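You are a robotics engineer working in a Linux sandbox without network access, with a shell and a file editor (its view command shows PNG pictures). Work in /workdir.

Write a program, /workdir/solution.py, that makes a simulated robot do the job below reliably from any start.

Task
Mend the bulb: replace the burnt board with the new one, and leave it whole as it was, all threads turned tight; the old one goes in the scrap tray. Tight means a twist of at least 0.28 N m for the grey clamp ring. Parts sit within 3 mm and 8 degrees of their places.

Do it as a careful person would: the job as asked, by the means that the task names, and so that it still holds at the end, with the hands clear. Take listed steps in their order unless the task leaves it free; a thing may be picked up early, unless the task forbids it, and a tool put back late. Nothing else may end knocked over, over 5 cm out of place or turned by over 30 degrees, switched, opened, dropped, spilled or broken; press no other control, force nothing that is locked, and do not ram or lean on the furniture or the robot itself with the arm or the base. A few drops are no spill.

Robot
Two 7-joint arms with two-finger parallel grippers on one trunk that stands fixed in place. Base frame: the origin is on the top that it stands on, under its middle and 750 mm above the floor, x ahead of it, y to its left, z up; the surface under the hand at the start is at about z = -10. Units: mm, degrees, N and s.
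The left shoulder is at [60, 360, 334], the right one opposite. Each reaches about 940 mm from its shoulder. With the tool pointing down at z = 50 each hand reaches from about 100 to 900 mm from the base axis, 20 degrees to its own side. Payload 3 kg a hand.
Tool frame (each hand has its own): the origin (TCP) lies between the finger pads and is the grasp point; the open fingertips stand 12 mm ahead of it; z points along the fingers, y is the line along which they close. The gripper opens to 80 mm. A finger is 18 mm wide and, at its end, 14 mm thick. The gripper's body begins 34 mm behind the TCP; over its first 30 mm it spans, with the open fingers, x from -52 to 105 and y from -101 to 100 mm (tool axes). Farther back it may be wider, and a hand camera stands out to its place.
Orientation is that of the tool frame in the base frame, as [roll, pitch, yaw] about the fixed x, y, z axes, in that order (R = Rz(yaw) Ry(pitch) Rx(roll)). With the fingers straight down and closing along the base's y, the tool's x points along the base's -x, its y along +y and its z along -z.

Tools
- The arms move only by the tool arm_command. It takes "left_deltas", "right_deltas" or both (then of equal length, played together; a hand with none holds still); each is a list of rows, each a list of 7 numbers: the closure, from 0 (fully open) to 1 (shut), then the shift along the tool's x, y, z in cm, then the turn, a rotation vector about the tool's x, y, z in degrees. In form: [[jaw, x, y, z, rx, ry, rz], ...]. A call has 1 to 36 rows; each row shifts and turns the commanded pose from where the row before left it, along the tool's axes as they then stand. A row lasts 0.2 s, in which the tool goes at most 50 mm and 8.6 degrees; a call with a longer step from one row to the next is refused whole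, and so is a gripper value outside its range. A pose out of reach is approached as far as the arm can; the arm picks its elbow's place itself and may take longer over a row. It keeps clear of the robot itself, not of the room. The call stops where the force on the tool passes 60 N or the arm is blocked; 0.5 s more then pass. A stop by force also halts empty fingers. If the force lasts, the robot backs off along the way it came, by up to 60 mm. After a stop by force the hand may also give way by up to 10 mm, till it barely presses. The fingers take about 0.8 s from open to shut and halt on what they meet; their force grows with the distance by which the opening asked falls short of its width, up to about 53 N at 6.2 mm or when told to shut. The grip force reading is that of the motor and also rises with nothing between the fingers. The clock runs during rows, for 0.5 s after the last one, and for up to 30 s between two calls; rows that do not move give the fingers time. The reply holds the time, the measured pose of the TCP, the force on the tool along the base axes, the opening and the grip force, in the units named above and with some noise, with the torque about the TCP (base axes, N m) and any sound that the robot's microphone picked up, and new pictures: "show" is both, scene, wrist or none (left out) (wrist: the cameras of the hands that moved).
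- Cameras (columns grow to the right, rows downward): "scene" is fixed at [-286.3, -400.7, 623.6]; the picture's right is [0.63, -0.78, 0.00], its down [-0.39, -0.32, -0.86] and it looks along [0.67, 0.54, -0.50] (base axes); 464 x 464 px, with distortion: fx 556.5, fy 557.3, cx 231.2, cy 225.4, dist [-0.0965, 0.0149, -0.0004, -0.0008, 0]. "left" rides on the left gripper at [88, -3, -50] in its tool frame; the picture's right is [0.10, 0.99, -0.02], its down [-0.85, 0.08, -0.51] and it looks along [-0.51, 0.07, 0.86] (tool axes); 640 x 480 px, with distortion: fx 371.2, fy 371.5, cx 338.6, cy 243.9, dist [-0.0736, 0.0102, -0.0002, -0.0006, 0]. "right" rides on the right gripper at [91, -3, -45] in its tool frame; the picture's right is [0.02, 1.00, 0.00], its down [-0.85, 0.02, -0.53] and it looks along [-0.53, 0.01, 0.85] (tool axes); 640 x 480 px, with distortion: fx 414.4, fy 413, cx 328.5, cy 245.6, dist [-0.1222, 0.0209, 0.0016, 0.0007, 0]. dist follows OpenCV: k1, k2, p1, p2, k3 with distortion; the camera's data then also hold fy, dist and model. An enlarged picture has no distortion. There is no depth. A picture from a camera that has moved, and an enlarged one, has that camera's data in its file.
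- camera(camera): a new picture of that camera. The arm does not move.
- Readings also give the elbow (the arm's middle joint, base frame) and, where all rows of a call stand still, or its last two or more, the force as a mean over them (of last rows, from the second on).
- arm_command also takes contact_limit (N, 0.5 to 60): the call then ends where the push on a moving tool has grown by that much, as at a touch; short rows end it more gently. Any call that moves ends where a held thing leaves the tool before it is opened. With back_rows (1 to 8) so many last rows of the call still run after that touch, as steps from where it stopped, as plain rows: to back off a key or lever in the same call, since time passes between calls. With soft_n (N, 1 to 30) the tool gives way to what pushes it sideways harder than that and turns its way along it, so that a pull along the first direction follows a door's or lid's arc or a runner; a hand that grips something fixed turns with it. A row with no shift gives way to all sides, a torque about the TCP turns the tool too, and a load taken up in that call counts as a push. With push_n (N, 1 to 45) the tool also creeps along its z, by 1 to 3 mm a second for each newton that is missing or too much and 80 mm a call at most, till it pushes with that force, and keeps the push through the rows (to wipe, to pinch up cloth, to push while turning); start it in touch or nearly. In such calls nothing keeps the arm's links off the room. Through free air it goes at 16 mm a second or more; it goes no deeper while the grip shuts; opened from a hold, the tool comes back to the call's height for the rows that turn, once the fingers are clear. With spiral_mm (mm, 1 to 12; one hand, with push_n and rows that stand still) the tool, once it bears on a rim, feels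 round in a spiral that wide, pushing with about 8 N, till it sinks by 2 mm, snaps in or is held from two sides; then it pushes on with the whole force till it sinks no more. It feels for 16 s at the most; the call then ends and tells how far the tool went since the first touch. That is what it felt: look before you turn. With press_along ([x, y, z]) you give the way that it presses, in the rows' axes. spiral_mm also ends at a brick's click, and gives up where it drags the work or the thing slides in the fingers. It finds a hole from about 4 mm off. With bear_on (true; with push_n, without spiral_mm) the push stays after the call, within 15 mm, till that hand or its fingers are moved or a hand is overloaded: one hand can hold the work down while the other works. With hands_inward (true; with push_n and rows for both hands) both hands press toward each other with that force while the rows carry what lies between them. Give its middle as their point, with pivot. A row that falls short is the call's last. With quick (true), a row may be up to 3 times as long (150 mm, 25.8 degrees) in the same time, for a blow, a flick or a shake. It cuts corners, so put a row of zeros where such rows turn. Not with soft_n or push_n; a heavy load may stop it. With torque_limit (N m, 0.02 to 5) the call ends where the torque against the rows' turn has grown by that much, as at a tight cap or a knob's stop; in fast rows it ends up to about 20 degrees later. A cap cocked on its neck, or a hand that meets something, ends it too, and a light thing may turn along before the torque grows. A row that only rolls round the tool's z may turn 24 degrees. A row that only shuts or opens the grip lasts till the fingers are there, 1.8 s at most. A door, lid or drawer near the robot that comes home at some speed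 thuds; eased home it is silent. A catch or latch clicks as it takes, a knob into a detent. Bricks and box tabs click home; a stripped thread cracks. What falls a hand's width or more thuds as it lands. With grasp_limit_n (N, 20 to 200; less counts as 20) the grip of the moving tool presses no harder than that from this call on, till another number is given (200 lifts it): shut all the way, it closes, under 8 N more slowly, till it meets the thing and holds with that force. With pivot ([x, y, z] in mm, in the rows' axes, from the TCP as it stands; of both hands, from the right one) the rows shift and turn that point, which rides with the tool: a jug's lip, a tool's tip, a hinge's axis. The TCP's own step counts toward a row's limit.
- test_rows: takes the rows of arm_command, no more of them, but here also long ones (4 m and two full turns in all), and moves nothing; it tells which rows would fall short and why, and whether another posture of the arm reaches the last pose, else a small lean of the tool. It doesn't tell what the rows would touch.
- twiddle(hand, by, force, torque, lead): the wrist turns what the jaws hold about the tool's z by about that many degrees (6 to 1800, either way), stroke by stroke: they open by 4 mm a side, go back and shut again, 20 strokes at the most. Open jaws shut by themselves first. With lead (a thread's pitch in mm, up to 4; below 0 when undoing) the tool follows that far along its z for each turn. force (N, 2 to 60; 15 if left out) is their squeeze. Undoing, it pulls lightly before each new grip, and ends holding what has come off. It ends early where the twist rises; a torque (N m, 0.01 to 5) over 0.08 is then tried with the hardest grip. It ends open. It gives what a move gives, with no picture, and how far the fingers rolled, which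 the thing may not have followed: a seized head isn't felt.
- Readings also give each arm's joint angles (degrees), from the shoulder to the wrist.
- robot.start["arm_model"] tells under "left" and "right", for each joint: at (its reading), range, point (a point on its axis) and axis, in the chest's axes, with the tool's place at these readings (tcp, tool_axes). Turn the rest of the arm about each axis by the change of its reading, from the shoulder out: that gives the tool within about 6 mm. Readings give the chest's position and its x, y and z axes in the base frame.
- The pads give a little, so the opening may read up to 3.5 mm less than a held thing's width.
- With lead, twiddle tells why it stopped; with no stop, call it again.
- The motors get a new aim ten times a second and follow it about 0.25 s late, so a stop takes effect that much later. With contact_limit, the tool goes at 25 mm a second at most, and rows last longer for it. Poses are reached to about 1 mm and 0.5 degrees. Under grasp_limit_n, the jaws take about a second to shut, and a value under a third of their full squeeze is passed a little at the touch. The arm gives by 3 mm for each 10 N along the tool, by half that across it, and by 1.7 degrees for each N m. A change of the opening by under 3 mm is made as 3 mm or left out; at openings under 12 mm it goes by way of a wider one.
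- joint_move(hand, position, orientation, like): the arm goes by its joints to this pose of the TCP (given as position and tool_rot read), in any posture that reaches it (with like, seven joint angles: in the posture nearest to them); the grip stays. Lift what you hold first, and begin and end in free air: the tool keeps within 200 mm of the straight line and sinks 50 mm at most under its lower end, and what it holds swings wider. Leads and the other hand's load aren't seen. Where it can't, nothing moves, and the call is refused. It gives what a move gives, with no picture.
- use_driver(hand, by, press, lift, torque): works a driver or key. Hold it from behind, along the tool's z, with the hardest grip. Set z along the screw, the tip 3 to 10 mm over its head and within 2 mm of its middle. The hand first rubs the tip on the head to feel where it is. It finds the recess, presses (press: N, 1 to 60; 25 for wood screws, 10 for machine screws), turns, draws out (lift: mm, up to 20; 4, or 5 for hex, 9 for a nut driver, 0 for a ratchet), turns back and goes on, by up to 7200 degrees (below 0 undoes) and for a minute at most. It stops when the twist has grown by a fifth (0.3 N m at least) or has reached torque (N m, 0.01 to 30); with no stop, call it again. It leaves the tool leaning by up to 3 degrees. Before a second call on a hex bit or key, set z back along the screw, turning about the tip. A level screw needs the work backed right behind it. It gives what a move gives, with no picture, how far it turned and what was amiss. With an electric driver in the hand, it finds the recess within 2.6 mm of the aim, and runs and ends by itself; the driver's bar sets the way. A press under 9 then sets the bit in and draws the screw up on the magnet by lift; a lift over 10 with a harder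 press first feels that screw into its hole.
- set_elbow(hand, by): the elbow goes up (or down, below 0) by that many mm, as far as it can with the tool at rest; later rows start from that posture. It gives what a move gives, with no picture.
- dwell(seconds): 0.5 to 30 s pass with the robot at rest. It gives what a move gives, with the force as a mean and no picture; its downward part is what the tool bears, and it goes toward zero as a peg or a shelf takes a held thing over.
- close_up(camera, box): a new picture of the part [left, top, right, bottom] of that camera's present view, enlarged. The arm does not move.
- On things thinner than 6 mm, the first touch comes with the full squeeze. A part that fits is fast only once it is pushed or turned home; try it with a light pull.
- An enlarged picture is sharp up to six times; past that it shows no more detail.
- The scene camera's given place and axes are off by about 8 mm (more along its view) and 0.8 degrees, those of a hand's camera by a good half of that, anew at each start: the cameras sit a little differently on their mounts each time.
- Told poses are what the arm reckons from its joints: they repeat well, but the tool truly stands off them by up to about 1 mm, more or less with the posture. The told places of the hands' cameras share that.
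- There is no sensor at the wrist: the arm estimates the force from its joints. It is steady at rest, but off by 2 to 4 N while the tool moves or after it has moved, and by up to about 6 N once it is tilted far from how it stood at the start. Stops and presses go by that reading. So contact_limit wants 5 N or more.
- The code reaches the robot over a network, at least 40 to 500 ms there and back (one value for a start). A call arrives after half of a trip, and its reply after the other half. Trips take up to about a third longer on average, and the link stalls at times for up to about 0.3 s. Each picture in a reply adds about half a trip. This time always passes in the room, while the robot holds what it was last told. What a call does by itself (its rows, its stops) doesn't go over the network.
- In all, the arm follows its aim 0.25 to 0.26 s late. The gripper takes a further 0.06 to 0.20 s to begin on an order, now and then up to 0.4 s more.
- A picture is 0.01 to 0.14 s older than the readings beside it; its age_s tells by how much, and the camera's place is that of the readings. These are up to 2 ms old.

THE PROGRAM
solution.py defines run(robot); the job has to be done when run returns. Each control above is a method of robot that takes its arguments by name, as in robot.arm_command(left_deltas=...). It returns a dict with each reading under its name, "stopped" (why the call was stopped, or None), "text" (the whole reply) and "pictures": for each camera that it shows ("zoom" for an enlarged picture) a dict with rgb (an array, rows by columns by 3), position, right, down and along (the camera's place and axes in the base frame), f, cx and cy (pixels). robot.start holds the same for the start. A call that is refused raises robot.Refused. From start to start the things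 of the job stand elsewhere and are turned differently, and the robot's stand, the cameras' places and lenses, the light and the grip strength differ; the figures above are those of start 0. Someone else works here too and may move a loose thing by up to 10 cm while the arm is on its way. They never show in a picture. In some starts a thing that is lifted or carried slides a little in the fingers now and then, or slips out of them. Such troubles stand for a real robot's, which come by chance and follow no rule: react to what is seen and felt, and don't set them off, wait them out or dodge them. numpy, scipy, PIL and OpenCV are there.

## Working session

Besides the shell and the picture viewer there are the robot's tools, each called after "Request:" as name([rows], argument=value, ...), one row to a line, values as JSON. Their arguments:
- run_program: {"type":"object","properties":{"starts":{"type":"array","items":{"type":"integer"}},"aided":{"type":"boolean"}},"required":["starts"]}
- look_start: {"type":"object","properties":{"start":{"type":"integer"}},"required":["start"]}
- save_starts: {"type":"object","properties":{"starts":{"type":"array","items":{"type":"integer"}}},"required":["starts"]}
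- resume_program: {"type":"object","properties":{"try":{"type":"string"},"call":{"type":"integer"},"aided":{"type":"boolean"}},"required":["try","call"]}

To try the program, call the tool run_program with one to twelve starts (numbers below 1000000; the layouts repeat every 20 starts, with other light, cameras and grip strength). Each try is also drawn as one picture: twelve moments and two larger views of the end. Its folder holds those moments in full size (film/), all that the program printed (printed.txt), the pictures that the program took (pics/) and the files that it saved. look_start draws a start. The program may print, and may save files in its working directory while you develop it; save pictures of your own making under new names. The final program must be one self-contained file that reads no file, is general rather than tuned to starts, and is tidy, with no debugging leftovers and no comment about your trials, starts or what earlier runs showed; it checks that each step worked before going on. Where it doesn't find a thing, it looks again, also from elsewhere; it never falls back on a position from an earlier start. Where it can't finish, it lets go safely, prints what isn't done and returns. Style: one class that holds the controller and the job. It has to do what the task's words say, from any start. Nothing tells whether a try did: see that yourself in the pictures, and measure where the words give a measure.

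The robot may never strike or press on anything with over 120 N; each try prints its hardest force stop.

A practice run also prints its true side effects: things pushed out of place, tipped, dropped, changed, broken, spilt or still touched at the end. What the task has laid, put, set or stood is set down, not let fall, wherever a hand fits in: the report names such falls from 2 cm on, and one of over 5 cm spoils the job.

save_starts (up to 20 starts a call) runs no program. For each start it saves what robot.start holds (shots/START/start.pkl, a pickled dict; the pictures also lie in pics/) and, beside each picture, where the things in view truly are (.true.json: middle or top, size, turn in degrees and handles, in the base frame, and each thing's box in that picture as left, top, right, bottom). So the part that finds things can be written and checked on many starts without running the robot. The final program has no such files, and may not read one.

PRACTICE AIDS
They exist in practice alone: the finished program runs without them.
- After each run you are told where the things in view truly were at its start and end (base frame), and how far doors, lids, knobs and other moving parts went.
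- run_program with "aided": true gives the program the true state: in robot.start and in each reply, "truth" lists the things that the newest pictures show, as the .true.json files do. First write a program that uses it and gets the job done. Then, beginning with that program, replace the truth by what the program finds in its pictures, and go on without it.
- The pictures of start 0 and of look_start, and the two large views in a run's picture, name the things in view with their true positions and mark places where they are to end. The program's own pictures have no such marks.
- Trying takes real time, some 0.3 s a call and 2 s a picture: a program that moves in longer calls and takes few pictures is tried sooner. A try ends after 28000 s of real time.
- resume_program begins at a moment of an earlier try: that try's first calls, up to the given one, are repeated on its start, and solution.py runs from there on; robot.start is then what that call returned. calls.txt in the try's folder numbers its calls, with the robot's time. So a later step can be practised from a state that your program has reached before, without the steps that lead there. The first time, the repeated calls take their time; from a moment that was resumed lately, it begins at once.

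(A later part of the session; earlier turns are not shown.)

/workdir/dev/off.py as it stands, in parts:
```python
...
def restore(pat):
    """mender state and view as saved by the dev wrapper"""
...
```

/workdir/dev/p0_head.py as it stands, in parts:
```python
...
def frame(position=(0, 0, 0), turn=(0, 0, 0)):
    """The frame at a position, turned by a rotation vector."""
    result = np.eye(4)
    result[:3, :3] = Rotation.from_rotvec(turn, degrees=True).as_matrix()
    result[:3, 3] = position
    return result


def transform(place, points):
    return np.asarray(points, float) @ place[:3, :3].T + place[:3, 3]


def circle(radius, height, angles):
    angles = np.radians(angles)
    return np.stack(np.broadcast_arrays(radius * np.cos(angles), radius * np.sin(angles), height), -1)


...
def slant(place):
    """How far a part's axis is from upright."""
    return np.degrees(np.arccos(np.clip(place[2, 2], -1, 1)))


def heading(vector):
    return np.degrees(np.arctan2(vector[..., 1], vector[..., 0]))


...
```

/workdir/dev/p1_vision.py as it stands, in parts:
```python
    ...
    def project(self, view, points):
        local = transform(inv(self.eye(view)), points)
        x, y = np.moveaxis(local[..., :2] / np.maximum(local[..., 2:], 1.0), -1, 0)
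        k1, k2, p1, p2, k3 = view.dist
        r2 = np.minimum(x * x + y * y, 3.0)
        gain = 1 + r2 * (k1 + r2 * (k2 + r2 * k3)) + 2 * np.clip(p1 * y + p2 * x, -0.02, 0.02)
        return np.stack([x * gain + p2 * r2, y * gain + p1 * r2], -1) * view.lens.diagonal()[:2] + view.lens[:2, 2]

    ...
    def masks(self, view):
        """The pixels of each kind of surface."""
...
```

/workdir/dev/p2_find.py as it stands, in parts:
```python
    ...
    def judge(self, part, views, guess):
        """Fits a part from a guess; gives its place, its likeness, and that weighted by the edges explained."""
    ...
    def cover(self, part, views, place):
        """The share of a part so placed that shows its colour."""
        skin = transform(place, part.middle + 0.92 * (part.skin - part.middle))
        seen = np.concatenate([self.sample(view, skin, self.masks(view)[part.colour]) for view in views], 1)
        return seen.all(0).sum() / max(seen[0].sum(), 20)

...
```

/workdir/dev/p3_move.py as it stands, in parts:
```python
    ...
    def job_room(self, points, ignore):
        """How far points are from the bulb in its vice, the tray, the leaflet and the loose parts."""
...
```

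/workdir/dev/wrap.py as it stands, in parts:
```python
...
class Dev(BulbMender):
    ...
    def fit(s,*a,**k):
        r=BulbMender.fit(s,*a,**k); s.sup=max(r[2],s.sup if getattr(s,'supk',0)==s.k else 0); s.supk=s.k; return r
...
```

```bash
cd /workdir/dev; sed -n 1,330p p4_job.py
```

```text
    def search(self, part, views):
        """Takes a closer look at what in the views is most like a part; tells whether that is it."""
        spots = self.sightings(part, views) + [self.bulb[:3, 3] + [0, 0, 20], self.tray[:3, 3] + [0, 0, 15]]
        tried = []
        for guess, promise in sorted((self.recognise(part, views, spot) for spot in spots), key=lambda fit: -fit[1]):
            spot = transform(guess, part.middle)
            if promise < 0.28 or len(tried) == 3 or any(norm(spot - other) < 10 for other in tried):
                continue
            tried.append(spot)
            with suppress(RuntimeError):
                place, likeness = self.recognise(part, self.look_around(spot, 165, 3), spot, guess)
                if likeness > part.least_likeness:
                    spin = heading(part.last_seen[:3, 0]) - heading(place[:3, 0])
                    part.place = part.last_seen = place @ frame(turn=[0, 0, spin])
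                    if part is self.new and self.room(spot[None], part)[0] < -3:
                        self.chart()
                    return True
        return False

    def locate(self, part):
        """A part's place. If it is lost, it is looked for where it was last seen, then all over the bench."""
        near = np.r_[part.last_seen[:2, 3], self.table + 30]
        if part.place is None and not (self.search(part, self.look_around(near, 270, 3))
                                       or self.search(part, self.sweep(SURVEY))):
            raise RuntimeError(f"the {part.name} is not to be seen")
        return part.place

    def confirm(self, part):
        """Looks whether a part is still in its place, and sets that more exactly."""
        view = self.look_closely(transform(part.place, part.middle), 1.25 * part.radius + 14)
        place = None
        if part is self.new and slant(part.place) < 30:
            place = self.fit_leds(view, part.place, [8, 8, 2, 3, 3, 30])
        else:
            fits = [self.fit([view], part.tubes, part.place, [4, 4, 0.7, 1, 1, 1, 0], reach=reach)
                    for reach in (1.5, 4, 9)]
            fitted, _, support = max(fits, key=lambda fit: fit[2])
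            if support > 0.65:
                place = fitted
        part.place, part.last_seen = place, part.place
        return place is not None

    def inspect_held(self):
        """Measures how the held part sits in the fingers, as it may have slid."""
        part, tool = self.held, hand_frame(self.measured())
        guess = tool @ self.in_hand
        view = self.look_closely(transform(guess, part.middle * (part is self.dome)), part.radius + 10)
        if part is self.new and self.width() < part.radius:
            place = self.fit_leds(view, guess, [4, 2, 4, 1, 6, 30], tool[:3, :3])
        else:
            place = self.fit_held(view, self.width())
        if place is not None:
            self.in_hand = inv(tool) @ place
        return place is not None

    def fit_held(self, view, width):
        """The held part's place from its outline; it may have sunk or swung between the pads. None if not seen."""
        part, soft = self.held, self.held is self.dome
        squash = soft * max(1 - width / part.grip_width, 0)
        tool, grip = view.tool @ np.diag([1 + squash / 4, 1 - squash, 1, 1]), frame([0, 0, part.grip_height])
        tubes = part.tubes - np.multiply([0, 0, 1, 1, 0], part.grip_height)
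        guesses = [(sink, swing, [0.3 if soft else 3, 1, 3, 0.3, 3, 3, 0], 0.06 * (sink == swing == 0))
                   for sink, swing in product((0, 4, 8), (0, -7, 7, -14, 14))]
        # The dome gives in the grip, which can look like a small swing; so a swing has to show clearly.
        guesses += [(0, 0, [0, 1, 3, 0, 0, 0, 0.003], 0.15)] * soft
        fits = []
        for sink, swing, spread, credit in guesses:
            guess = tool @ frame([0, 0, sink], [0, swing, 0]) @ self.in_hand @ grip
            place, _, support = self.fit([view], tubes, guess, spread, view.tool[:3, :3], 2.5)
            fits.append((support + credit, support, place))
        _, support, place = max(fits, key=lambda fit: fit[0])
        return view.tool @ inv(tool) @ place @ inv(grip) if support > 0.6 else None

    # ------------------------------------------------------------------ handling parts

    def off_axis(self, part):
        return norm(transform(self.locate(part), part.middle)[:2] - self.bulb[:2, 3])

    def on_bulb(self, part, height, tolerance):
        """Whether a part stands level on the bulb's axis, its foot about a height over the flange."""
        return (self.off_axis(part) < max(tolerance, 2.2) and slant(part.place) < 3 + tolerance
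                and abs(part.place[2, 3] - self.bulb[2, 3] - height * self.size) < tolerance)

    def grasps(self, part):
        """Hand poses that grip a part across its axis, what each costs, and the part's width there.

        The cost grows with the slant that the part would still have when set down again.
        Askew grips are a last resort, to get a part out of a corner.
        """
        upright = slant(part.place) < 40
        if upright:
            point, width = [0, 0, part.grip_height], part.grip_width
        else:
            point, width = part.middle * (part.grip_width > part.radius), 2 * part.radius
        axis, skin = part.place[:3, 2], transform(part.place, part.skin)
        yaws = YAWS if abs(axis[2]) > 0.985 else heading(axis) + np.arange(-360, 361, 30)
        poses = np.array([(*transform(part.place, point), yaw, tilt, 0) for yaw in yaws for tilt in range(-30, 61, 5)])
        back = -hand_frame(poses)[:, :3, 2]
        poses[:, :3] += back * np.maximum(((skin - poses[0, :3]) @ back.T).max(0) - 30, 0)[:, None]
        poses[:, 2] = np.maximum(poses[:, 2], max(skin[:, 2].min(), self.table) + tip_drop(poses) + 3)
        leaning = np.degrees(np.arctan2(circle(1, 0, poses[:, 3]) @ axis, axis[2]))
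        level = wrap(poses[:, 4] - leaning)
        costs = 1.5 * abs(level - np.clip(level, -30, 50)) + (0.6 if upright else 0.1) * abs(level)
        askew = abs(circle(1, 0, poses[:, 3] + 90) @ axis)
        return poses, costs + (askew > 0.18) * (200 + 20 * askew), width

    def pick_up(self, part, extra_cost=None):
        """Grips a part wherever it lies and lifts it."""
        before = np.inf
        for _ in range(4):
            # A part that is found again in the same place had not moved, but was hidden from the last look.
            hidden = norm(transform(self.locate(part), part.middle) - before) < 3
            before = transform(part.place, part.middle)
            poses, costs, width = self.grasps(part)
            opening, lift = min(width + 22 - 2 * self.retries, 80), 20 + 0.5 * part.height
            if extra_cost is not None:
                costs += extra_cost(poses)
            if part.last_yaw is not None:
                costs += np.minimum(0.5 * abs(poses[:, 3] - part.last_yaw), 10)
            self.set_jaws(opening)
            pose = self.approach(poses, self.merits(poses, opening, part, lift) - costs, lift)
            if hidden or self.confirm(part):
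                shift = transform(part.place, part.middle) - before
                if norm(shift) < 6:
                    pose[:3] += shift
                    self.close_on(part, pose, width)
                    return self.lift_off(part)
        raise RuntimeError(f"the {part.name} does not stay where it was seen")

    def close_on(self, part, pose, width):
        """Lowers the open fingers around a part and shuts them."""
        self.drive(pose + (self.aim[2] - pose[2]) * UP)
        touched = self.feel_down(pose, 9, 5) and self.aim[2] > pose[2] + 3
        if not touched:
            self.set_jaws(0, 45 if part is self.dome and not self.retries else 200)
        if touched or not (0.8 * width - 1 if slant(part.place) < 40 else 8) < self.width() < width + 5:
            part.place = None
            raise RuntimeError(f"the fingers did not get hold of the {part.name}")

    def lift_off(self, part):
        """Draws the gripped part up off whatever it sits on."""
        self.in_hand = inv(hand_frame(self.measured())) @ part.place
        self.in_hand[1, 3] = 0
        self.held, self.held_width, part.place = part, self.width(), None
        self.drive(self.aim + 16 * UP, step=2)
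        self.drive(self.aim + 26 * UP, step=9)

    def placings(self, points, yaws, tilts):
        """Hand poses that set the held part down with its foot over these points."""
        poses = np.array([(*point, yaw, tilt, 0) for point, yaw, tilt in product(points, yaws, tilts)], float)
        parts = hand_frame(poses * [0, 0, 0, 1, 1, 1]) @ self.in_hand
        drop = -parts[:, 2, 3] - (parts[:, 2, :3] @ self.held.skin.T).min(1)
        poses[:, :3] += np.c_[-parts[:, :2, 3], np.maximum(drop, tip_drop(poses) + 2)]
        return poses

    def level_tilt(self):
        """The hand's tilt at which the held part is upright."""
        return np.degrees(np.arctan2(self.in_hand[0, 2], -self.in_hand[2, 2]))

    def lower(self, pose):
        """Lowers the held part until it rests on something; gives how far above the pose that is."""
        self.drive(pose + (self.aim[2] - pose[2]) * UP)
        self.feel_down(pose + 12 * UP, 9, 5)
        if not self.feel_down(pose - 10 * UP, 6, 1.5):
            raise RuntimeError(f"nothing takes the weight of the {self.held.name}")
        return self.aim[2] - pose[2]

    def release(self, floor):
        """Opens the fingers, leaving the part on a floor of that height, and draws them up clear of it."""
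        part, self.held = self.held, None
        part.place, part.last_yaw, part.fell = hand_frame(self.measured()) @ self.in_hand, None, False
        if slant(part.place) < 50:
            # A slanted part rights itself: a board about the grip on its post, the others about their foot.
            pivot = transform(part.place, [0, 0, part.grip_height * (self.held_width < part.radius)])
            part.place, part.last_yaw = frame(pivot, [0, 0, heading(part.place[:3, 0])]), self.aim[3]
        part.place[2, 3] += floor - transform(part.place, part.skin)[:, 2].min()
        self.set_jaws(self.held_width + 20)
        self.drive(self.aim + (22 + 0.5 * part.height) * UP, step=12)

    def park(self):
        """Sets the held part down on a free spot of the table, as nearly upright as the hand can."""
        part = self.held
        spots = self.layer(0)[::4, ::4].reshape(-1, 3)
        aside = norm(spots[:, :2] - self.bulb[:2, 3], axis=1)
        spots = spots[(aside > 115) & (aside < 400) & (self.room(spots + [0, 0, 10]) > part.radius + 20)]
        if not len(spots):
            raise RuntimeError("there is no free spot on the table")
        level = self.level_tilt()
        tilts = [level] if -20 < level < 40 else np.clip(level, [-33, -30, -26, -22], [55, 50, 45, 40])
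        poses = self.placings(spots, YAWS[::3], tilts)
        merits = self.merits(poses, 80, part, 30) - self.parking_cost(poses) - 4 * abs(poses[:, 4] - level)
        if len(tilts) > 1:
            # A part that does not get upright at once will need another grip, from the other side.
            free = np.isfinite(merits)
            regrips = [poses[free] + half * YAW for half in (-180, 0, 180)]
            for regrip, sign in zip(regrips, (1, -1, 1)):
                regrip[:, 4] = np.where(sign * regrip[:, 4] > 0, 45, -25)
            merits[free] += np.max([self.merits(regrip, 80, part, 30) for regrip in regrips], 0).clip(-60)
        self.lower(self.approach(poses, merits, 30))
        self.release(self.table)
        self.confirm(part)

    def parking_cost(self, poses):
        """Low for spots in easy reach, near the bulb, in the open and away from the other parts."""
        spots = poses[:, :2]
        costs = (0.04 * norm(spots - self.bulb[:2, 3], axis=1)
                 + 0.15 * np.maximum(norm(spots - EASY_REACH, axis=1), 150)
                 - 0.15 * np.minimum(self.room(poses[:, :3] * [1, 1, 0] + [0, 0, 150]), 150))
        for place in (self.dome.place, self.ring.place, self.new.place, self.tray):
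            if place is not None:
                costs += 0.2 * np.maximum(135 - norm(spots - place[:2, 3], axis=1), 0)
        return costs

    def fetch(self, part, most_tilt, extra_cost=None):
        """Gets a part upright into the fingers, first standing it up elsewhere if need be."""
        for _ in range(6):
            self.pick_up(part, extra_cost)
            square = abs(self.in_hand[1, 2]) < 0.2 and abs(self.held_width - part.grip_width) < 10
            if square and abs(self.level_tilt()) < most_tilt:
                return
            self.park()
        raise RuntimeError(f"the {part.name} could not be stood upright")

    def set_on_bulb(self, part, rest):
        """Fetches the ring or the dome and sets it on the bulb, turned as it was, its foot at a height."""
        self.fetch(part, 12)
        foot = [self.bulb[:3, 3] + [0, 0, rest]]
        poses = self.placings(foot, YAWS, [self.level_tilt()])
        costs = np.minimum(0.5 * abs(heading((hand_frame(poses) @ self.in_hand)[:, :3, 0])), 12)
        yaw = self.approach(poses, self.merits(poses, 80, part, 42) - costs, 42)[3]
        for offset in (0, 0, 2.5, -2.5):
            self.inspect_held()
            pose = self.placings(foot + circle(offset, 0, yaw), [yaw], [self.level_tilt()])[0]
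            if self.lower(pose) < 7 and part is self.ring:
                self.feel_for_thread()
            if self.aim[2] < pose[2] + 3.5:
                self.release(foot[0][2])
                if self.confirm(part) and self.on_bulb(part, rest, 3.5):
                    return
                break
            self.drive(pose + 42 * UP, step=9, grasp_limit_n=45)
        raise RuntimeError(f"the {part.name} does not sit square on the bulb")

    # ------------------------------------------------------------------ the ring's thread

    def feel_for_thread(self):
        """Feels round with the lightly held ring until it sinks no more, so that it is not let go on the rim."""
        self.set_jaws(0, 25)
        for _ in range(3):
            height = self.measured()[2]
            if self.drive(push_n=8, spiral_mm=4) and self.aim[2] > height - 1.2:
                return

    def reach_for_ring(self, undoing):
        """Puts the open fingers around the ring; gives the yaws at which a stroke begins and ends."""
        yaws = YAWS if undoing else YAWS[::-1]
        height = self.ring.place[2, 3] + self.ring.grip_height
        poses = np.array([(*self.bulb[:2, 3], height, yaw, 0, 0) for yaw in yaws])
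        merits = np.r_[self.merits(poses, 72, self.ring, 35), [-np.inf] * 12]
        spans = np.arange(3, 13)
        strokes = np.array([[merits[first:first + span + 1].min() + 2 * span for span in spans]
                            for first in range(len(yaws))])
        self.set_jaws(72)
        start = self.approach(poses, strokes.max(1), 35)
        if self.feel_down(start, 9, 5):
            raise RuntimeError("the fingers do not go around the ring")
        first = abs(yaws - start[3]).argmin()
        for span in spans[strokes[first].argmax()::-1]:
            if self.allowed([poses[first + span]]):
                return yaws[first], yaws[first + span]
        raise RuntimeError("there is no room to turn the ring")

    def turn_ring(self, angle, turn, press=0.0, pull=0.0, **limits):
        """Turns the gripped ring along its thread, pressing first or pulling last; a positive angle undoes it."""
        start = self.aim - press * UP
        end = start + angle * (YAW + UP * THREAD_PITCH / 360)
        return self.drive(start, end, end + pull * UP, turn=turn, **limits)

    def grip_ring(self, yaw, rise, force):
        """Takes a new grip on the ring, which stands by a rise above its home."""
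        if self.opening < self.ring.grip_width:
            self.set_jaws(self.ring.grip_width + 14)
        axis = self.bulb[:3, 3] + [0, 0, self.ring.grip_height + rise]
        self.drive(np.r_[axis, self.aim[3], 0, 0], np.r_[axis, yaw, 0, 0], turn=22)
        self.set_jaws(0, force)
        if abs(self.width() - self.ring.grip_width) > 5:
            self.ring.place = None
            raise RuntimeError("the fingers did not get hold of the ring")

    def unscrew_ring(self):
        """Turns the ring stroke by stroke until it follows a light pull, and lifts it off."""
        start, end = self.reach_for_ring(undoing=True)
        for turned in np.arange(0, 1800, end - start):
            self.grip_ring(start, min(turned / 360 * THREAD_PITCH, THREAD_LENGTH), 200)
            height = self.measured()[2]
            self.turn_ring(end - start, 20, pull=3.5)
            rise = self.measured()[2] - height
            if rise > 2.3:
                self.ring.place = frame([*self.measured()[:2], self.bulb[2, 3] + THREAD_LENGTH + rise])
                return self.lift_off(self.ring)
        raise RuntimeError("the ring does not come off")

    def tighten_ring(self, yaw):
        """Turns on in small steps with a firm grip, which slips once the ring is home.

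        Gives the twist, in N m, that two of the readings bear out.
        """
        self.grip_ring(yaw, 0, 200 if self.retries else 48)
        twists = [self.read("moment")[2]]
        while len(twists) < 13 and min(twists[-2:]) - twists[0] < 3.5 * TIGHT_TORQUE:
            self.turn_ring(-2.4, 3)
            twists.append(self.read("moment")[2])
        self.set_jaws(self.ring.grip_width + 14)
        return sorted(twists)[-2] - max(twists[0], self.read("moment")[2])

    def screw_ring_down(self):
        """Runs the ring down its thread with a light grip until it resists, then tightens it."""
        start, end = self.reach_for_ring(undoing=False)
        for turned in np.arange(0, 2000, start - end):
            self.grip_ring(start, 1, 25)
            resisted = self.turn_ring(end - start, 12, press=0.8, torque_limit=0.35)
            if (resisted or turned > 950) and all(self.tighten_ring(start) > 1.3 * TIGHT_TORQUE for _ in range(2)):
                self.set_jaws(80)
                return self.drive(self.aim + 33 * UP, step=12)
        raise RuntimeError("the ring does not get tight")

    # ------------------------------------------------------------------ the steps of the job

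    def stow_left_arm(self):
        self.take_over("left")
```

```bash
cd /workdir/dev; sed -n 330,600p p4_job.py; echo -------; sed -n 228,300p p2_find.py
```

```text
        self.take_over("left")
        self.drive(REST)
        with suppress(self.robot.Refused):
            self.reply = self.robot.joint_move(hand="left", position=REST[:3].tolist(),
                                               orientation=[180, 0, 180], like=REST_JOINTS)
        self.take_over("right")

    def survey(self):
        """Checks the camera, finds the things of the job and maps all else."""
        views = []
        for shift in (0, 30):
            views += self.sweep(SURVEY + [-shift, -shift, 2 * shift, 0, 0, 0])
            self.learn_colours(views)
            self.calibrate(views)
            if self.find_bulb(views) and self.find_tray(views):
                break
        else:
            raise RuntimeError("the bulb and the scrap tray are not both to be seen")
        self.find_leaflet(views)
        self.make_parts()
        self.carve(views)
        self.chart()
        near = self.look_around(self.bulb[:3, 3] + [0, 0, 20], 200, 3)
        self.calibrate(views + near)
        head = np.multiply(HEAD, self.size)
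        self.bulb, growth, _ = self.fit(near, head, self.bulb, [2, 2, 2, 0, 0, 0, 0.02], reach=2)
        self.size *= growth
        self.make_parts()
        self.search(self.new, views + near)
        self.carve(near)
        self.chart()

    def make_parts(self):
        self.dome = self.make_part("dome", DOME, "milky", 0.68, grip_height=27, grip_width=57.7)
        self.ring = self.make_part("clamp ring", RING, "grey", 0.48, grip_height=15.5, grip_width=50)
        self.old = self.make_part("burnt board", BOARD, "burnt", 0.56, grip_height=21.5, grip_width=11.5)
        self.new = self.make_part("new board", BOARD, "new", 0.66, grip_height=21.5, grip_width=11.5)
        self.parts = [self.dome, self.ring, self.old, self.new]
        self.dome.place = self.ring.place = self.bulb
        self.old.place = self.bulb @ frame([0, 0, SEAT_HEIGHT * self.size])

    def find_new_board(self):
        self.locate(self.new)

    def remove_dome(self):
        if self.off_axis(self.dome) < 100:
            self.pick_up(self.dome)
            self.park()

    def measure_ring(self):
        """Takes the bulb's axis from the ring, now that it is in sight."""
        views = self.look_around(self.bulb[:3, 3] + self.ring.middle, 150, 2, 42)
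        place, _, support = self.fit(views, self.ring.tubes, self.bulb, [2, 2, 1, 0, 0, 0, 0.01], reach=2)
        if support < 0.65:
            raise RuntimeError("the clamp ring is not to be seen on the bulb")
        self.bulb = frame([*place[:2, 3], min(place[2, 3], self.bulb[2, 3] + 0.7)])
        self.ring.place, self.old.place = place, self.bulb @ frame([0, 0, SEAT_HEIGHT * self.size])

    def remove_ring(self):
        if self.on_bulb(self.ring, 1.5, 4):
            self.unscrew_ring()
        elif self.off_axis(self.ring) < 100:
            self.pick_up(self.ring)
        if self.held is not None:
            self.park()

    def over_tray(self, point):
        """Whether the camera shows the tray's opening all around a board that is over this point."""
        view = self.look()
        around = circle(self.old.radius + 3, self.table + 22, np.arange(0, 360, 10)) + point * [1, 1, 0]
        visible, red, burnt = self.sample(view, around, self.masks(view)["red"], self.masks(view)["burnt"])
        return (red & visible).sum() > 8 and (red | burnt)[visible].mean() > 0.85

    def scrap_old_board(self):
        """Sets the burnt board down in the tray; if it fell in, it is taken up and set down properly."""
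        part = self.old
        inside = abs(transform(inv(self.tray), transform(self.locate(part), part.middle)))
        if (inside < [*self.tray_half - 12, 24]).all() and (not part.fell or self.retries > 3):
            return
        self.pick_up(part)
        for _ in range(3):
            play = np.maximum(self.tray_half - part.radius - 14, 0)
            spots = transform(self.tray, [(x * play[0], y * play[1], 4) for x, y in product((0, -1, 1), repeat=2)])
            level = np.clip(self.level_tilt(), -20, 40)
            poses = self.placings(spots, YAWS, level + np.arange(-30, 31, 5))
            costs = (0.8 * abs(poses[:, 4] - level) + 0.1 * norm(poses[:, :2] - self.tray[:2, 3], axis=1)
                     + 0.03 * abs(poses[:, 3] - self.aim[3]))
            pose = self.approach(poses, self.merits(poses, self.held_width + 20, part, 50) - costs, 50)
            if self.over_tray((hand_frame(pose) @ self.in_hand)[:3, 3]):
                self.lower(pose)
                self.release(self.table + 4)
                if self.confirm(part) and self.over_tray(part.place[:3, 3]):
                    return
                break
            self.find_tray(self.look_around(self.tray[:3, 3], 320, 3))
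        raise RuntimeError("the burnt board is not seen in the scrap tray")

    def measure_pins(self):
        views = self.look_around(self.bulb[:3, 3] + [0, 0, 8], 135, 3, 34)
        self.seat = self.find_pins(views)
        if self.seat is None:
            raise RuntimeError("the two pins are not to be seen")

    def seating_cost(self, grasps):
        """How awkward it would be to seat the new board after each of these grasps."""
        yaws = wrap(grasps[:, 3] + heading(self.seat[:3, 0]) - heading(self.new.place[:3, 0]), 180)
        poses = grasps.copy()
        poses[:, :3], poses[:, 3] = self.seat[:3, 3] + [0, 0, self.new.grip_height], yaws
        return -np.max([self.merits(poses + half * YAW, 32) for half in (-180, 0, 180)], 0).clip(-30)

    def seatings(self):
        """The hand poses that put the held board's holes on the pins."""
        tilt = self.level_tilt()
        holes = (hand_frame([0, 0, 0, 0, tilt, 0]) @ self.in_hand)[:3, 0]
        yaw = wrap(heading(self.seat[:3, 0]) - heading(holes), 180)
        return self.placings([self.seat[:3, 3]], yaw + np.array([-180, 0, 180]), [tilt])

    def fit_new_board(self):
        part = self.new
        self.set_jaws(34)
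        self.look_around(transform(self.locate(part), part.middle), 170, 1)
        self.confirm(part)
        if self.on_bulb(part, SEAT_HEIGHT, 2):
            return
        self.fetch(part, 23, self.seating_cost)
        poses = self.seatings()
        self.approach(poses, self.merits(poses, 32, part, 24) - 0.03 * abs(poses[:, 3] - self.aim[3]), 24)
        for offset in [(0, 0, 0)] * 2 + list(circle(1.2, 0, [0, 180, 90, 270])):
            if not self.inspect_held():
                break
            poses = self.seatings()
            pose = poses[abs(poses[:, 3] - self.aim[3]).argmin()] + np.r_[offset, 0, 0, 0]
            if self.lower(pose) < 3.2:
                self.release(self.seat[2, 3])
                if self.confirm(part) and self.on_bulb(part, SEAT_HEIGHT, 2):
                    return
                break
            self.drive(pose + 20 * UP, step=6)
        raise RuntimeError("the new board does not sit on its pins")

    def fit_ring(self):
        if not self.on_bulb(self.ring, 2, 4):
            self.set_on_bulb(self.ring, THREAD_LENGTH)
        self.screw_ring_down()
        self.ring.place = self.bulb
        if not (self.confirm(self.ring) and self.on_bulb(self.ring, 0, 2)):
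            self.remove_ring()
            raise RuntimeError("the ring got tight before it was home")

    def fit_dome(self):
        if not self.on_bulb(self.dome, 1, 3):
            self.set_on_bulb(self.dome, 1)
        if not self.snapped:
            self.press_dome()
        if not (self.snapped and self.confirm(self.dome) and self.on_bulb(self.dome, 0, 2.5)):
            self.remove_dome()
            raise RuntimeError("the dome did not snap home")

    def press_dome(self):
        """Presses on the middle of the dome with both fingertips until it snaps home."""
        self.set_jaws(13)
        poses = np.array([(*self.bulb[:3, 3] + [0, 0, self.dome.height + 12], yaw, 0, 0) for yaw in YAWS])
        pose = self.approach(poses, self.merits(poses, 13, self.dome, 12) - 0.1 * abs(YAWS - self.aim[3]), 12)
        unloaded = self.read("contact_force")
        self.feel_down(pose - 3 * UP, 6, 2)
        for _ in range(16):
            force = self.read("contact_force") - unloaded
            if self.snapped or force[2] > 48:
                break
            self.drive(self.aim + [*0.1 * force[:2], -1.5, 0, 0, 0])
        self.drive(self.aim + 35 * UP, step=8)
        self.set_jaws(80)

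    def withdraw(self):
        self.travel(SURVEY[2] * [1, 1, 1, 1, 0, 0])

    def let_go(self):
        """After a mishap: sets down what the hand holds, opens the fingers and draws them clear."""
        for action in (self.park, self.set_down_here, self.draw_clear):
            if (self.held is None) == (action == self.draw_clear):
                try:
                    action()
                except self.mishaps as trouble:
                    print(f"While letting go: {trouble}")

    def set_down_here(self):
        part = self.held
        self.feel_down(self.aim + (self.table - self.aim[2]) * UP)
        self.release(transform(hand_frame(self.measured()) @ self.in_hand, part.skin)[:, 2].min())
        self.confirm(part)

    def draw_clear(self):
        self.set_jaws(self.width() + 16)
        self.drive(self.aim + np.clip(200 - self.aim[2], 0, 45) * UP, step=10)

    def attempt(self, step):
        """Does a step, starting it afresh after each mishap; tells whether it got done."""
        for self.retries in range(6):
            try:
                for part in self.parts:
                    self.locate(part)
                step()
                return True
            except self.mishaps as trouble:
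                print(f"Mishap: {trouble}")
                self.let_go()
        return False

    def mend(self):
        steps = [(self.stow_left_arm, "take the left arm out of the way"),
                 (self.survey, "look over the bench"),
                 (self.find_new_board, "find the new board"),
                 (self.remove_dome, "take the dome off"),
                 (self.measure_ring, "find the clamp ring"),
                 (self.remove_ring, "unscrew the clamp ring"),
                 (self.scrap_old_board, "put the burnt board in the scrap tray"),
                 (self.measure_pins, "find the pins"),
                 (self.fit_new_board, "seat the new board"),
                 (self.fit_ring, "screw the clamp ring tight"),
                 (self.fit_dome, "snap the dome on"),
                 (self.withdraw, "take the hand away")]
        for number, (step, _) in enumerate(steps):
            if not self.attempt(step):
                print("Not done: " + "; ".join(words for _, words in steps[number:]))
                return
        print("The bulb is mended and the burnt board is in the scrap tray.")


def run(robot):
    BulbMender(robot).mend()
-------
        self.carve([])
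        # A rod too thin to be seen may stand up from the top of a thing.
        tops = self.solid.sum(2)
        tops *= (tops == ndimage.maximum_filter(tops, 11)) & (tops >= 11)
        self.solid |= np.arange(self.solid.shape[2]) < 2 * ndimage.maximum_filter(tops, 5)[..., None]
        self.distances = ndimage.distance_transform_edt(~self.solid, CELL).astype(np.float32)
```

```bash
cd /workdir/dev; cat off.py util.py; ls ../runs/052_start104 | head -60; ls ../runs/052_start104 | wc -l; grep -n "NEAR REC" ../runs/052_start104/log.txt | cut -c1-200
```

```text
from util import *
import time
def build(files=('p0_head.py','p1_vision.py','p2_find.py','p3_move.py','p4_job.py')):
    ns={}; exec(compile(''.join(open('/workdir/dev/'+f).read() for f in files if os.path.exists('/workdir/dev/'+f)),'sol','exec'),ns); return ns
NS=build(); globals().update({k:v for k,v in NS.items() if not k.startswith('__')})
def pose6(p):
    if len(p['pose'])==6: return p['pose']
    r,pi,y=Rotation.from_matrix(p['pose'][1]).as_euler('xyz',degrees=True); return np.r_[p['pose'][0],y-180,-pi,r-180]
def setup(run,n=11,fresh=False):
    m=BulbMender.__new__(BulbMender); m.mount=np.eye(4); ps=load(run+'/*')
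    mk=lambda p:m.make_view(p,pose6(p),p['width'])
    vs=[mk(p) for p in ps if not p['name'].endswith('_z')][:n]; m.learn_colours(vs); f=f'/workdir/runs/{run}/cal.pk'
    if os.path.exists(f) and not fresh: m.mount,m.table=pickle.load(open(f,'rb'))[:2]
    else: m.table=-8.; m.calibrate(vs); m.find_bulb(vs); pickle.dump((m.mount,m.table),open(f,'wb'))
    vs=[mk(p) for p in ps]
    for v,p in zip(vs,ps): v.name=p['name']; v.truth=p.get('truth'); v.tag=p['name'].split('/')[1].split('_',1)[1]
    return m,vs
def tr(v,key): return [t for k,t in v.truth.items() if key in k][0]
def draw(m,v,tubes,place,crop=True,w=480):
    f=m.edges(v,np.array(tubes,float),place,0.5); im=v.rgb[:,:,::-1].copy()
    if not len(f): return im
    u=m.project(v,f[:,:3]); c=(u.max(0)+u.min(0))/2; r=max(np.ptp(u,axis=0)*[1,4/3])*0.6; s=w/2/r
    im=cv2.warpAffine(im,np.array([[s,0,w/2-s*c[0]],[0,s,w*3/8-s*c[1]]]),(w,w*3//4))
    for q,d in zip((u-c)*s+[w/2,w*3/8],f[:,6]): cv2.circle(im,tuple(np.rint(q*4).astype(int)),5,(0,255,0) if abs(d)<.6 else (0,0,255),-1,cv2.LINE_AA,2)
    return im
RUNS=sorted((r.split('/')[-1] for r in glob.glob('/workdir/runs/01[678]*')),key=lambda r:r[-2:])
def parts(m):
    m.dome=None; m.make_parts()
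import functools
@functools.cache
def wear(run):
    m=BulbMender.__new__(BulbMender); m.mount=np.eye(4); m.learn_colours([m.make_view(p,p['pose'],p['width']) for p in load(run+'/0[01]*')[:11]]); return m.wear
def restore(pat):
    """mender state and view as saved by the dev wrapper"""
    out=[]
    for p in load(pat):
        m=BulbMender.__new__(BulbMender); m.leaflet=None; m.__dict__.update(p['state']); m.held=None; m.wear=wear(p['name'].split('/')[0])
        if m.bulb is not None:
            parts(m); m.parts=[m.dome,m.ring,m.old,m.new]
            for x,k in ((m.dome,'dome'),(m.ring,'clamp ring'),(m.old,'burnt board'),(m.new,'new board')):
                x.place=p['places'].get(k); x.name=k
                if p['held']==k: m.held=x
        v=m.make_view(p,p['pose'],p['width']); v.name=p['name']; v.truth=p['truth']; v.p=p; out.append((m,v))
    return out
def mapped(run,pat):
    """state at the view `pat`, with the obstacle map rebuilt"""
    R=restore(run+'/0[01]*'); m,v=restore(run+'/'+pat)[0]; m.parts=[m.dome,m.ring,m.old,m.new]
    m.empty=np.zeros(MAP_CELLS+(MAP_LAYERS,),bool); m.hand='right'; m.reply={'left_joint angles':REST_JOINTS,'right_grip_width':v.p['width']}; m.retries=0; m.chance=np.random.default_rng(0); m.aim=v.p['pose']
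    m.find_leaflet([w for _,w in R[:11]]); now=m.new.place; m.new.place=None; m.carve([w for _,w in R[:11]]); m.chart(); m.new.place=R[18][0].new.place; m.carve([w for _,w in R[11:14]]); m.chart(); m.new.place=now
    return m,v,[w for _,w in R]
def mapim(m,marks=()):
    h=(m.solid*np.arange(1,MAP_LAYERS+1)).max(2); im=cv2.applyColorMap((np.sqrt(h/62)*255).astype(np.uint8),cv2.COLORMAP_TURBO); im[h==0]=0; im=cv2.resize(im,None,fx=4,fy=4,interpolation=cv2.INTER_NEAREST)
    for p in [x.place[:2,3] for x in m.parts if x.place is not None]+list(marks): c=((np.array(p)-MAP_CORNER)/CELL*4+2).astype(int); cv2.circle(im,(c[1],c[0]),16,(255,255,255),1)
    return im[::-1,::-1].copy()
import pickle,glob,numpy as np,cv2,sys,os
sys.path.insert(0,'/workdir/dev')
from mont import mont
np.set_printoptions(precision=2,suppress=True,linewidth=200)
def load(pat):
    o=[]
    for f in sorted(glob.glob('/workdir/runs/'+pat+'.pkl')):
        p=pickle.load(open(f,'rb')); p['name']='/'.join(f.split('/')[-2:])[:-4]; o.append(p)
    return o
def show(ps,cols=5,w=384):
    ims=[]
    for p in ps:
        im=cv2.resize(np.ascontiguousarray(p['rgb'][:,:,::-1]),(w,w*3//4),interpolation=cv2.INTER_AREA); cv2.putText(im,p.get('name',''),(3,12),0,0.42,(0,255,255),1); ims.append(im)
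    mont(ims,'/workdir/pics/m.png',cols,w)
if __name__=='__main__':
    show(sum([load(a) for a in sys.argv[3:]],[]),int(sys.argv[1]),int(sys.argv[2]))
001_sweep.pkl
002_sweep.pkl
003_sweep.pkl
004_sweep.pkl
005_sweep.pkl
006_sweep.pkl
007_sweep.pkl
008_sweep.pkl
009_sweep.pkl
010_sweep.pkl
011_sweep.pkl
012_survey.pkl
013_survey.pkl
014_survey.pkl
015_search.pkl
016_search.pkl
017_search.pkl
018_search.pkl
019_search.pkl
020_search.pkl
021_search.pkl
022_search.pkl
023_search.pkl
024_locate.pkl
025_locate.pkl
026_locate.pkl
027_sweep.pkl
028_sweep.pkl
029_sweep.pkl
030_sweep.pkl
031_sweep.pkl
032_sweep.pkl
033_sweep.pkl
034_sweep.pkl
035_sweep.pkl
036_sweep.pkl
037_sweep.pkl
038_search.pkl
039_search.pkl
040_search.pkl
041_search.pkl
042_search.pkl
043_search.pkl
044_locate.pkl
045_locate.pkl
046_locate.pkl
047_search.pkl
048_search.pkl
049_search.pkl
050_search.pkl
051_search.pkl
052_search.pkl
053_sweep.pkl
054_sweep.pkl
055_sweep.pkl
056_sweep.pkl
057_sweep.pkl
058_sweep.pkl
059_sweep.pkl
060_sweep.pkl
190
115:NEAR RECOGNISE 17 new board [  83.5 -573.8   15.8] [  73.9 -570.5   18.5] ax[ 41.1 -24.4 -31.6] yaw130.0 q 0.26 TRUE [135.0, 184.0] [-1.0, 20.0] tilt0 yaw162.0
133:NEAR RECOGNISE 20 new board [137.1 175.    9.7] [131.  182.7  17.8] ax[ 48.1 -16.2 -26.6] yaw126.9 q 0.37 TRUE [135.0, 184.0] [-1.0, 20.0] tilt0 yaw162.0
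182:NEAR RECOGNISE 23 new board [ 223.6 -536.5   15.4] [ 224.4 -528.4    0.9] ax[ 5.6 -0.2 57. ] yaw0.0 q 0.30 TRUE [135.0, 184.0] [-1.0, 20.0] tilt0 yaw162.0
239:NEAR RECOGNISE 40 new board [136.4 176.5  16. ] [130.3 183.6  16.4] ax[ 48.9 -15.3 -25.7] yaw126.2 q 0.46 TRUE [135.0, 184.0] [-1.0, 20.0] tilt0 yaw162.0
284:NEAR RECOGNISE 43 new board [ 219.  -540.9    7.1] [ 224.  -537.9   23.8] ax[-37.3  42.2 -10.6] yaw57.6 q 0.34 TRUE [135.0, 184.0] [-1.0, 20.0] tilt0 yaw162.0
320:NEAR RECOGNISE 49 new board [448.5 407.   16.1] [490.9 398.3  28.7] ax[-32.8  39.7  25. ] yaw20.9 q 0.12 TRUE [135.0, 184.0] [-1.0, 20.0] tilt0 yaw162.0
332:NEAR RECOGNISE 52 new board [132.8 172.3  14.7] [133.8 182.5  17.4] ax[ 12.1 -39.4 -39.8] yaw34.4 q 0.41 TRUE [135.0, 184.0] [-1.0, 20.0] tilt0 yaw162.0
435:NEAR RECOGNISE 66 new board [  84.9 -572.1   17.1] [  66.4 -568.2   15.4] ax[-33.4 -27.4  37.7] yaw-8.0 q 0.25 TRUE [135.0, 184.0] [-1.0, 20.0] tilt0 yaw162.0
484:NEAR RECOGNISE 69 new board [ 229.  -530.9   25.5] [ 216.1 -539.1   25. ] ax[ 54.9   4.5 -15.8] yaw-162.0 q 0.34 TRUE [135.0, 184.0] [-1.0, 20.0] tilt0 yaw162.0
496:NEAR RECOGNISE 72 new board [140.  176.1  10.9] [136.8 183.8  16.2] ax[  1.5 -42.9 -37.9] yaw1.1 q 0.40 TRUE [135.0, 184.0] [-1.0, 20.0] tilt0 yaw162.0
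525:NEAR RECOGNISE 78 new board [351.1  65.7  39.1] [341.6  65.2  35.3] ax[55.1  7.3 13.9] yaw-12.1 q 0.20 TRUE [135.0, 184.0] [-1.0, 20.0] tilt0 yaw162.0
534:NEAR RECOGNISE 81 new board [429.7 412.1  19.5] [457.3 397.3  20. ] ax[ 22.1 -52.4  -6.9] yaw26.9 q 0.25 TRUE [135.0, 184.0] [-1.0, 20.0] tilt0 yaw162.0
545:NEAR RECOGNISE 84 new board [338.7 360.2  18.1] [388.4 377.   19.7] ax[-28.7 -48.1 -11.9] yaw-38.1 q 0.07 TRUE [135.0, 184.0] [-1.0, 20.0] tilt0 yaw162.0
583:NEAR RECOGNISE 98 new board [ 226.6 -536.9   19.9] [ 226.8 -542.9   -0.1] ax[ 1.8 10.9 56.2] yaw-0.1 q 0.31 TRUE [135.0, 184.0] [-1.0, 20.0] tilt0 yaw162.0
616:NEAR RECOGNISE 104 new board [232.5 113.5  54.1] [233.2 105.9  56.6] ax[  3.5  53.9 -19. ] yaw-6.6 q 0.36 TRUE [135.0, 184.0] [-1.0, 20.0] tilt0 yaw162.0
658:NEAR RECOGNISE 118 new board [  71.6 -567.9   14.4] [  72.8 -581.9   17.8] ax[ 43.8  23.2 -28.8] yaw-176.6 q 0.27 TRUE [135.0, 184.0] [-1.0, 20.0] tilt0 yaw162.0
677:NEAR RECOGNISE 121 new board [139.9 175.9  10.3] [131.6 183.4  18.1] ax[ 47.6 -14.1 -28.5] yaw129.2 q 0.34 TRUE [135.0, 184.0] [-1.0, 20.0] tilt0 yaw162.0
726:NEAR RECOGNISE 124 new board [ 231.7 -525.7   22.9] [ 229.5 -549.4   19.7] ax[ -1.1  55.7 -13.3] yaw3.3 q 0.35 TRUE [135.0, 184.0] [-1.0, 20.0] tilt0 yaw162.0
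763:NEAR RECOGNISE 130 new board [351.   65.8  39.7] [349.9  71.1  22.2] ax[-52.6   0.4  22.6] yaw-0.0 q 0.18 TRUE [135.0, 184.0] [-1.0, 20.0] tilt0 yaw162.0
782:NEAR RECOGNISE 133 new board [133.3 172.8   7.7] [130.2 183.4  16.2] ax[ 48.  -17.8 -25.7] yaw125.6 q 0.44 TRUE [135.0, 184.0] [-1.0, 20.0] tilt0 yaw162.0
901:NEAR RECOGNISE 147 new board [  83.9 -573.3   16.3] [  70.4 -576.5   21.3] ax[-44.2   1.7  36.4] yaw-0.7 q 0.25 TRUE [135.0, 184.0] [-1.0, 20.0] tilt0 yaw162.0
931:NEAR RECOGNISE 150 new board [ 223.9 -535.1   16.2] [ 215.9 -538.7   24.3] ax[ 55.9   2.2 -12.2] yaw-158.4 q 0.33 TRUE [135.0, 184.0] [-1.0, 20.0] tilt0 yaw162.0
944:NEAR RECOGNISE 153 new board [140.  176.3  10.9] [132.5 183.3  14.4] ax[ 35.2 -34.8 -28.8] yaw62.5 q 0.35 TRUE [135.0, 184.0] [-1.0, 20.0] tilt0 yaw162.0
989:NEAR RECOGNISE 159 new board [143.2 174.7   9.9] [129.  182.9  14.2] ax[ 47.6 -15.4 -27.9] yaw128.3 q 0.41 TRUE [135.0, 184.0] [-1.0, 20.0] tilt0 yaw162.0
1008:NEAR RECOGNISE 162 new board [341.4 371.8  12.7] [326.5 370.2  24.3] ax[ 47.2 -19.6 -26. ] yaw106.4 q 0.06 TRUE [135.0, 184.0] [-1.0, 20.0] tilt0 yaw162.0
1094:NEAR RECOGNISE 176 new board [ 219.7 -534.6    8.8] [ 222.7 -538.5   22.6] ax[-31.   46.6 -12. ] yaw43.8 q 0.31 TRUE [135.0, 184.0] [-1.0, 20.0] tilt0 yaw162.0
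1109:NEAR RECOGNISE 179 new board [139.9 176.1  10.1] [132.2 180.3  14.7] ax[ 17.6 -35.6 -41.3] yaw39.0 q 0.36 TRUE [135.0, 184.0] [-1.0, 20.0] tilt0 yaw162.0
1130:NEAR RECOGNISE 182 new board [  85.2 -571.4   17.7] [  60.7 -579.1   17.4] ax[-31.5 -26.  -40.2] yaw-78.1 q 0.29 TRUE [135.0, 184.0] [-1.0, 20.0] tilt0 yaw162.0
```

```bash
cd /workdir/dev; python3 util.py 3 560 '052_start104/01[2-4]*' '052_start104/01[89]*' '052_start104/020*'
```

```text
(no output)
```

View /workdir/pics/m.png

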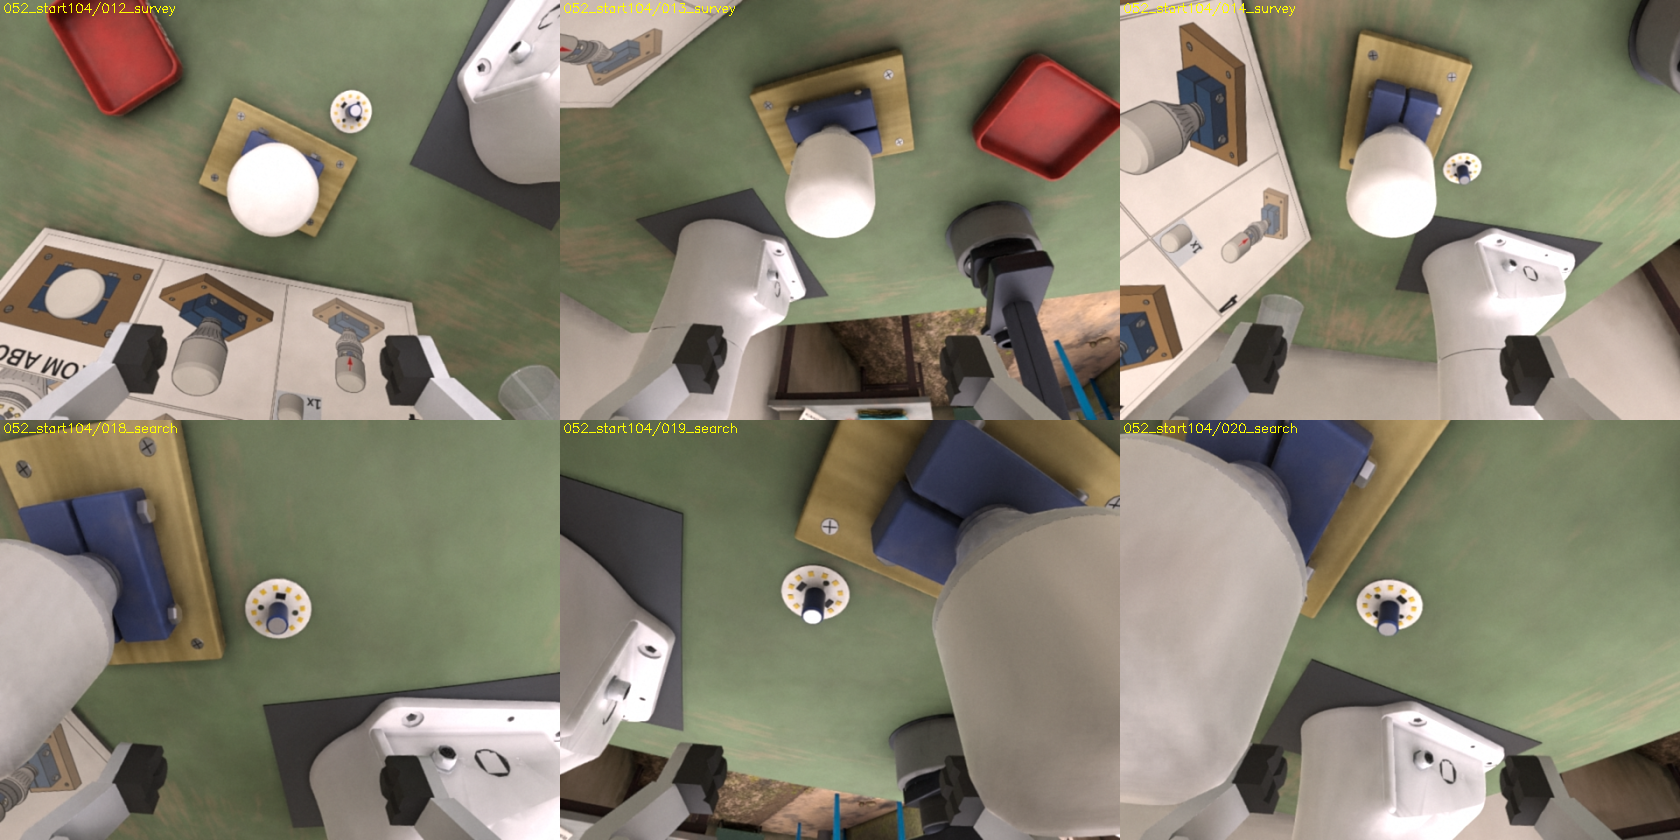

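```bash
cd /workdir/dev; cat > t27.py <<'E'
from off import *
R=restore('052_start104/0[012]*')
for i in (11,13,14,18):
    m,v=R[i]; print(v.name,'size',m.size,'table',m.table,'bulb',m.bulb[:3,3] if m.bulb is not None else None)
for k,t in R[11][1].truth.items(): print(k,t)
m,v=R[19]; m.retries=0
vs=[w for _,w in R[17:20]]
for z in (-6,-3,-1,2,5):
    g=frame([135,184,z]); p,gr,s=m.fit(vs,m.new.tubes,g,[5,5,3,6,6,6,0.05],reach=3); print(z,p[:3,3],slant(p),gr,s,m.cover(m.new,vs,p),m.judge(m.new,vs,g)[1])
E
python3 t27.py
```

```text
052_start104/012_survey size 1.0095200027894229 table -0.36629832512080895 bulb [213.41 137.61  82.72]
052_start104/014_survey size 1.0095200027894229 table -0.36629832512080895 bulb [213.41 137.61  82.72]
052_start104/015_search size 1.0085831021163947 table -0.36629832512080895 bulb [213.43 137.86  82.6 ]
052_start104/019_search size 1.0085831021163947 table -0.36629832512080895 bulb [213.43 137.86  82.6 ]
new board {'name': 'new board', 'centre': [135.0, 184.0, 10.0], 'size': [40.0, 40.0, 21.0], 'yaw': 162.0, 'tilt': 0, 'foot_top_z': [-1.0, 20.0]}
white bulb dome {'name': 'white bulb dome', 'centre': [214.0, 138.0, 106.0], 'size': [58.0, 58.0, 48.0], 'yaw': -93.0, 'tilt': 0, 'foot_top_z': [82.0, 130.0]}
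leaflet {'name': 'leaflet', 'centre': [432.0, 144.0, 135.0], 'size': [431.0, 198.0, 273.0], 'yaw': -80.0, 'tilt': 0, 'foot_top_z': [-1.0, 272.0]}
frosted plastic cup {'name': 'frosted plastic cup', 'centre': [358.0, 568.0, 62.0], 'size': [82.0, 82.0, 126.0], 'yaw': 117.0, 'tilt': 0, 'foot_top_z': [-1.0, 125.0]}
scrap tray {'name': 'scrap tray', 'centre': [158.0, -46.0, 12.0], 'size': [112.0, 87.0, 25.0], 'yaw': -131.0, 'tilt': 0, 'foot_top_z': [-1.0, 24.0]}
-6 [133.87 183.75  -0.12] 0.48088776487801904 1.002872375059312 0.9168110918544194 0.9444444444444444 0.02594910473216506
-3 [133.87 183.75  -0.12] 0.48881072962580524 1.0028324140500124 0.9150779896013865 0.9444444444444444 0.026936803800525617
-1 [133.87 183.75  -0.11] 0.494604905647798 1.0027943910103345 0.9185441941074524 0.9421296296296297 0.026552863095412105
2 [133.87 183.75  -0.11] 0.49836267831951375 1.0027679897253017 0.9168110918544194 0.9421296296296297 0.025920296303502514
5 [133.87 183.75  -0.11] 0.4994783968217133 1.0027567104165256 0.9168110918544194 0.9421296296296297 0.02516558830867075
```

```bash
cd /workdir/dev; sed -n 1,36p p3_move.py; cat >> t27.py <<'E'
print('plate yaw',heading(m.plate[:3,0]), m.plate[:3,3])
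p=frame([133.87,183.75,-0.1]); sk=transform(p,m.new.skin); print(m.job_room(sk,m.new).min()); print(transform(inv(m.plate),p[:3,3]))
w=R[11][1]; im=w.rgb[:,:,::-1].copy()
for h in (0,10):
  rim=np.clip(circle(100,h,np.arange(0,360,2)),[-64,-44,0],[64,44,10])*m.size
  for q in m.project(w,transform(m.plate,rim)): cv2.circle(im,tuple(q.astype(int)),1,(0,0,255) if h else (255,0,0),-1)
g=m.masks(w)['green']; im2=np.dstack([g*255]*3).astype(np.uint8)
cv2.imwrite('/workdir/pics/m.png',np.hstack([im,im2]))
E
python3 t27.py | tail -3
```

```text
    def own_room(self, points):
        """How far points are from the robot's mast, its stands and its idle shoulder."""
        gaps = [tube_distance([(0, 60, -20, 60, 0)], points),
                tube_distance([(0, 78, -20, 150, 0), (0, 36, 0, 900, 0)], points + [45, 0, 0])]
        right, left = (points - SHOULDER * [1, side, 0] for side in (1, -1))
        for stand in (right, left):
            gaps += [tube_distance([(0, 88, -20, 150, 0), (0, 72, 0, 410, 0)], stand),
                     block_distance([100, 112], 2, stand)]
        housings = circle(np.array([-80, 50, 85]), [334, 270, 334], -90 - self.reply["left_joint angles"][0])
        gaps += [norm(left - housing, axis=-1) - 72 for housing in housings]
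        return np.min(gaps, 0)

    def job_room(self, points, ignore):
        """How far points are from the bulb in its vice, the tray, the leaflet and the loose parts."""
        fixture, tray = transform(inv(self.plate), points), transform(inv(self.tray), points)
        gaps = [block_distance(np.multiply([66, 46], self.size), 15, fixture),
                block_distance(np.multiply([37, 31], self.size), 42, fixture),
                tube_distance(np.multiply(BODY, self.size), points - self.bulb[:3, 3]),
                np.maximum(block_distance(self.tray_half, 26, tray),
                           np.minimum(-block_distance(self.tray_half - 5, 999, tray), tray[..., 2] - 4))]
        if self.leaflet is not None:
            leaflet = transform(inv(self.leaflet), points)
            gaps.append(corner_distance(-leaflet[..., 0] - 2, abs(leaflet[..., 1]) - self.leaflet_half))
        gaps += [tube_distance(part.tubes, transform(inv(part.place), points))
                 for part in self.parts if part.place is not None and part is not ignore]
        return np.min(gaps, 0)

    def room(self, points, ignore=None):
        """How far points are from the robot itself, the wall and everything on the table."""
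        cells = np.moveaxis((points - [*MAP_CORNER, self.table + CELL]) / CELL, -1, 0)
        over = np.maximum(cells[2] - MAP_LAYERS + 1, 0) * CELL
        mapped = np.hypot(ndimage.map_coordinates(self.distances, cells, order=1, mode="nearest"), over) - 8
        return np.min([mapped, 585 - points[..., 0], self.own_room(points), self.job_room(points, ignore)], 0)

    # ------------------------------------------------------------------ planning

plate yaw 114.00000000000001 [213.41 137.61  -0.37]
-5.934992562077348
[74.5  53.89  0.27]
```

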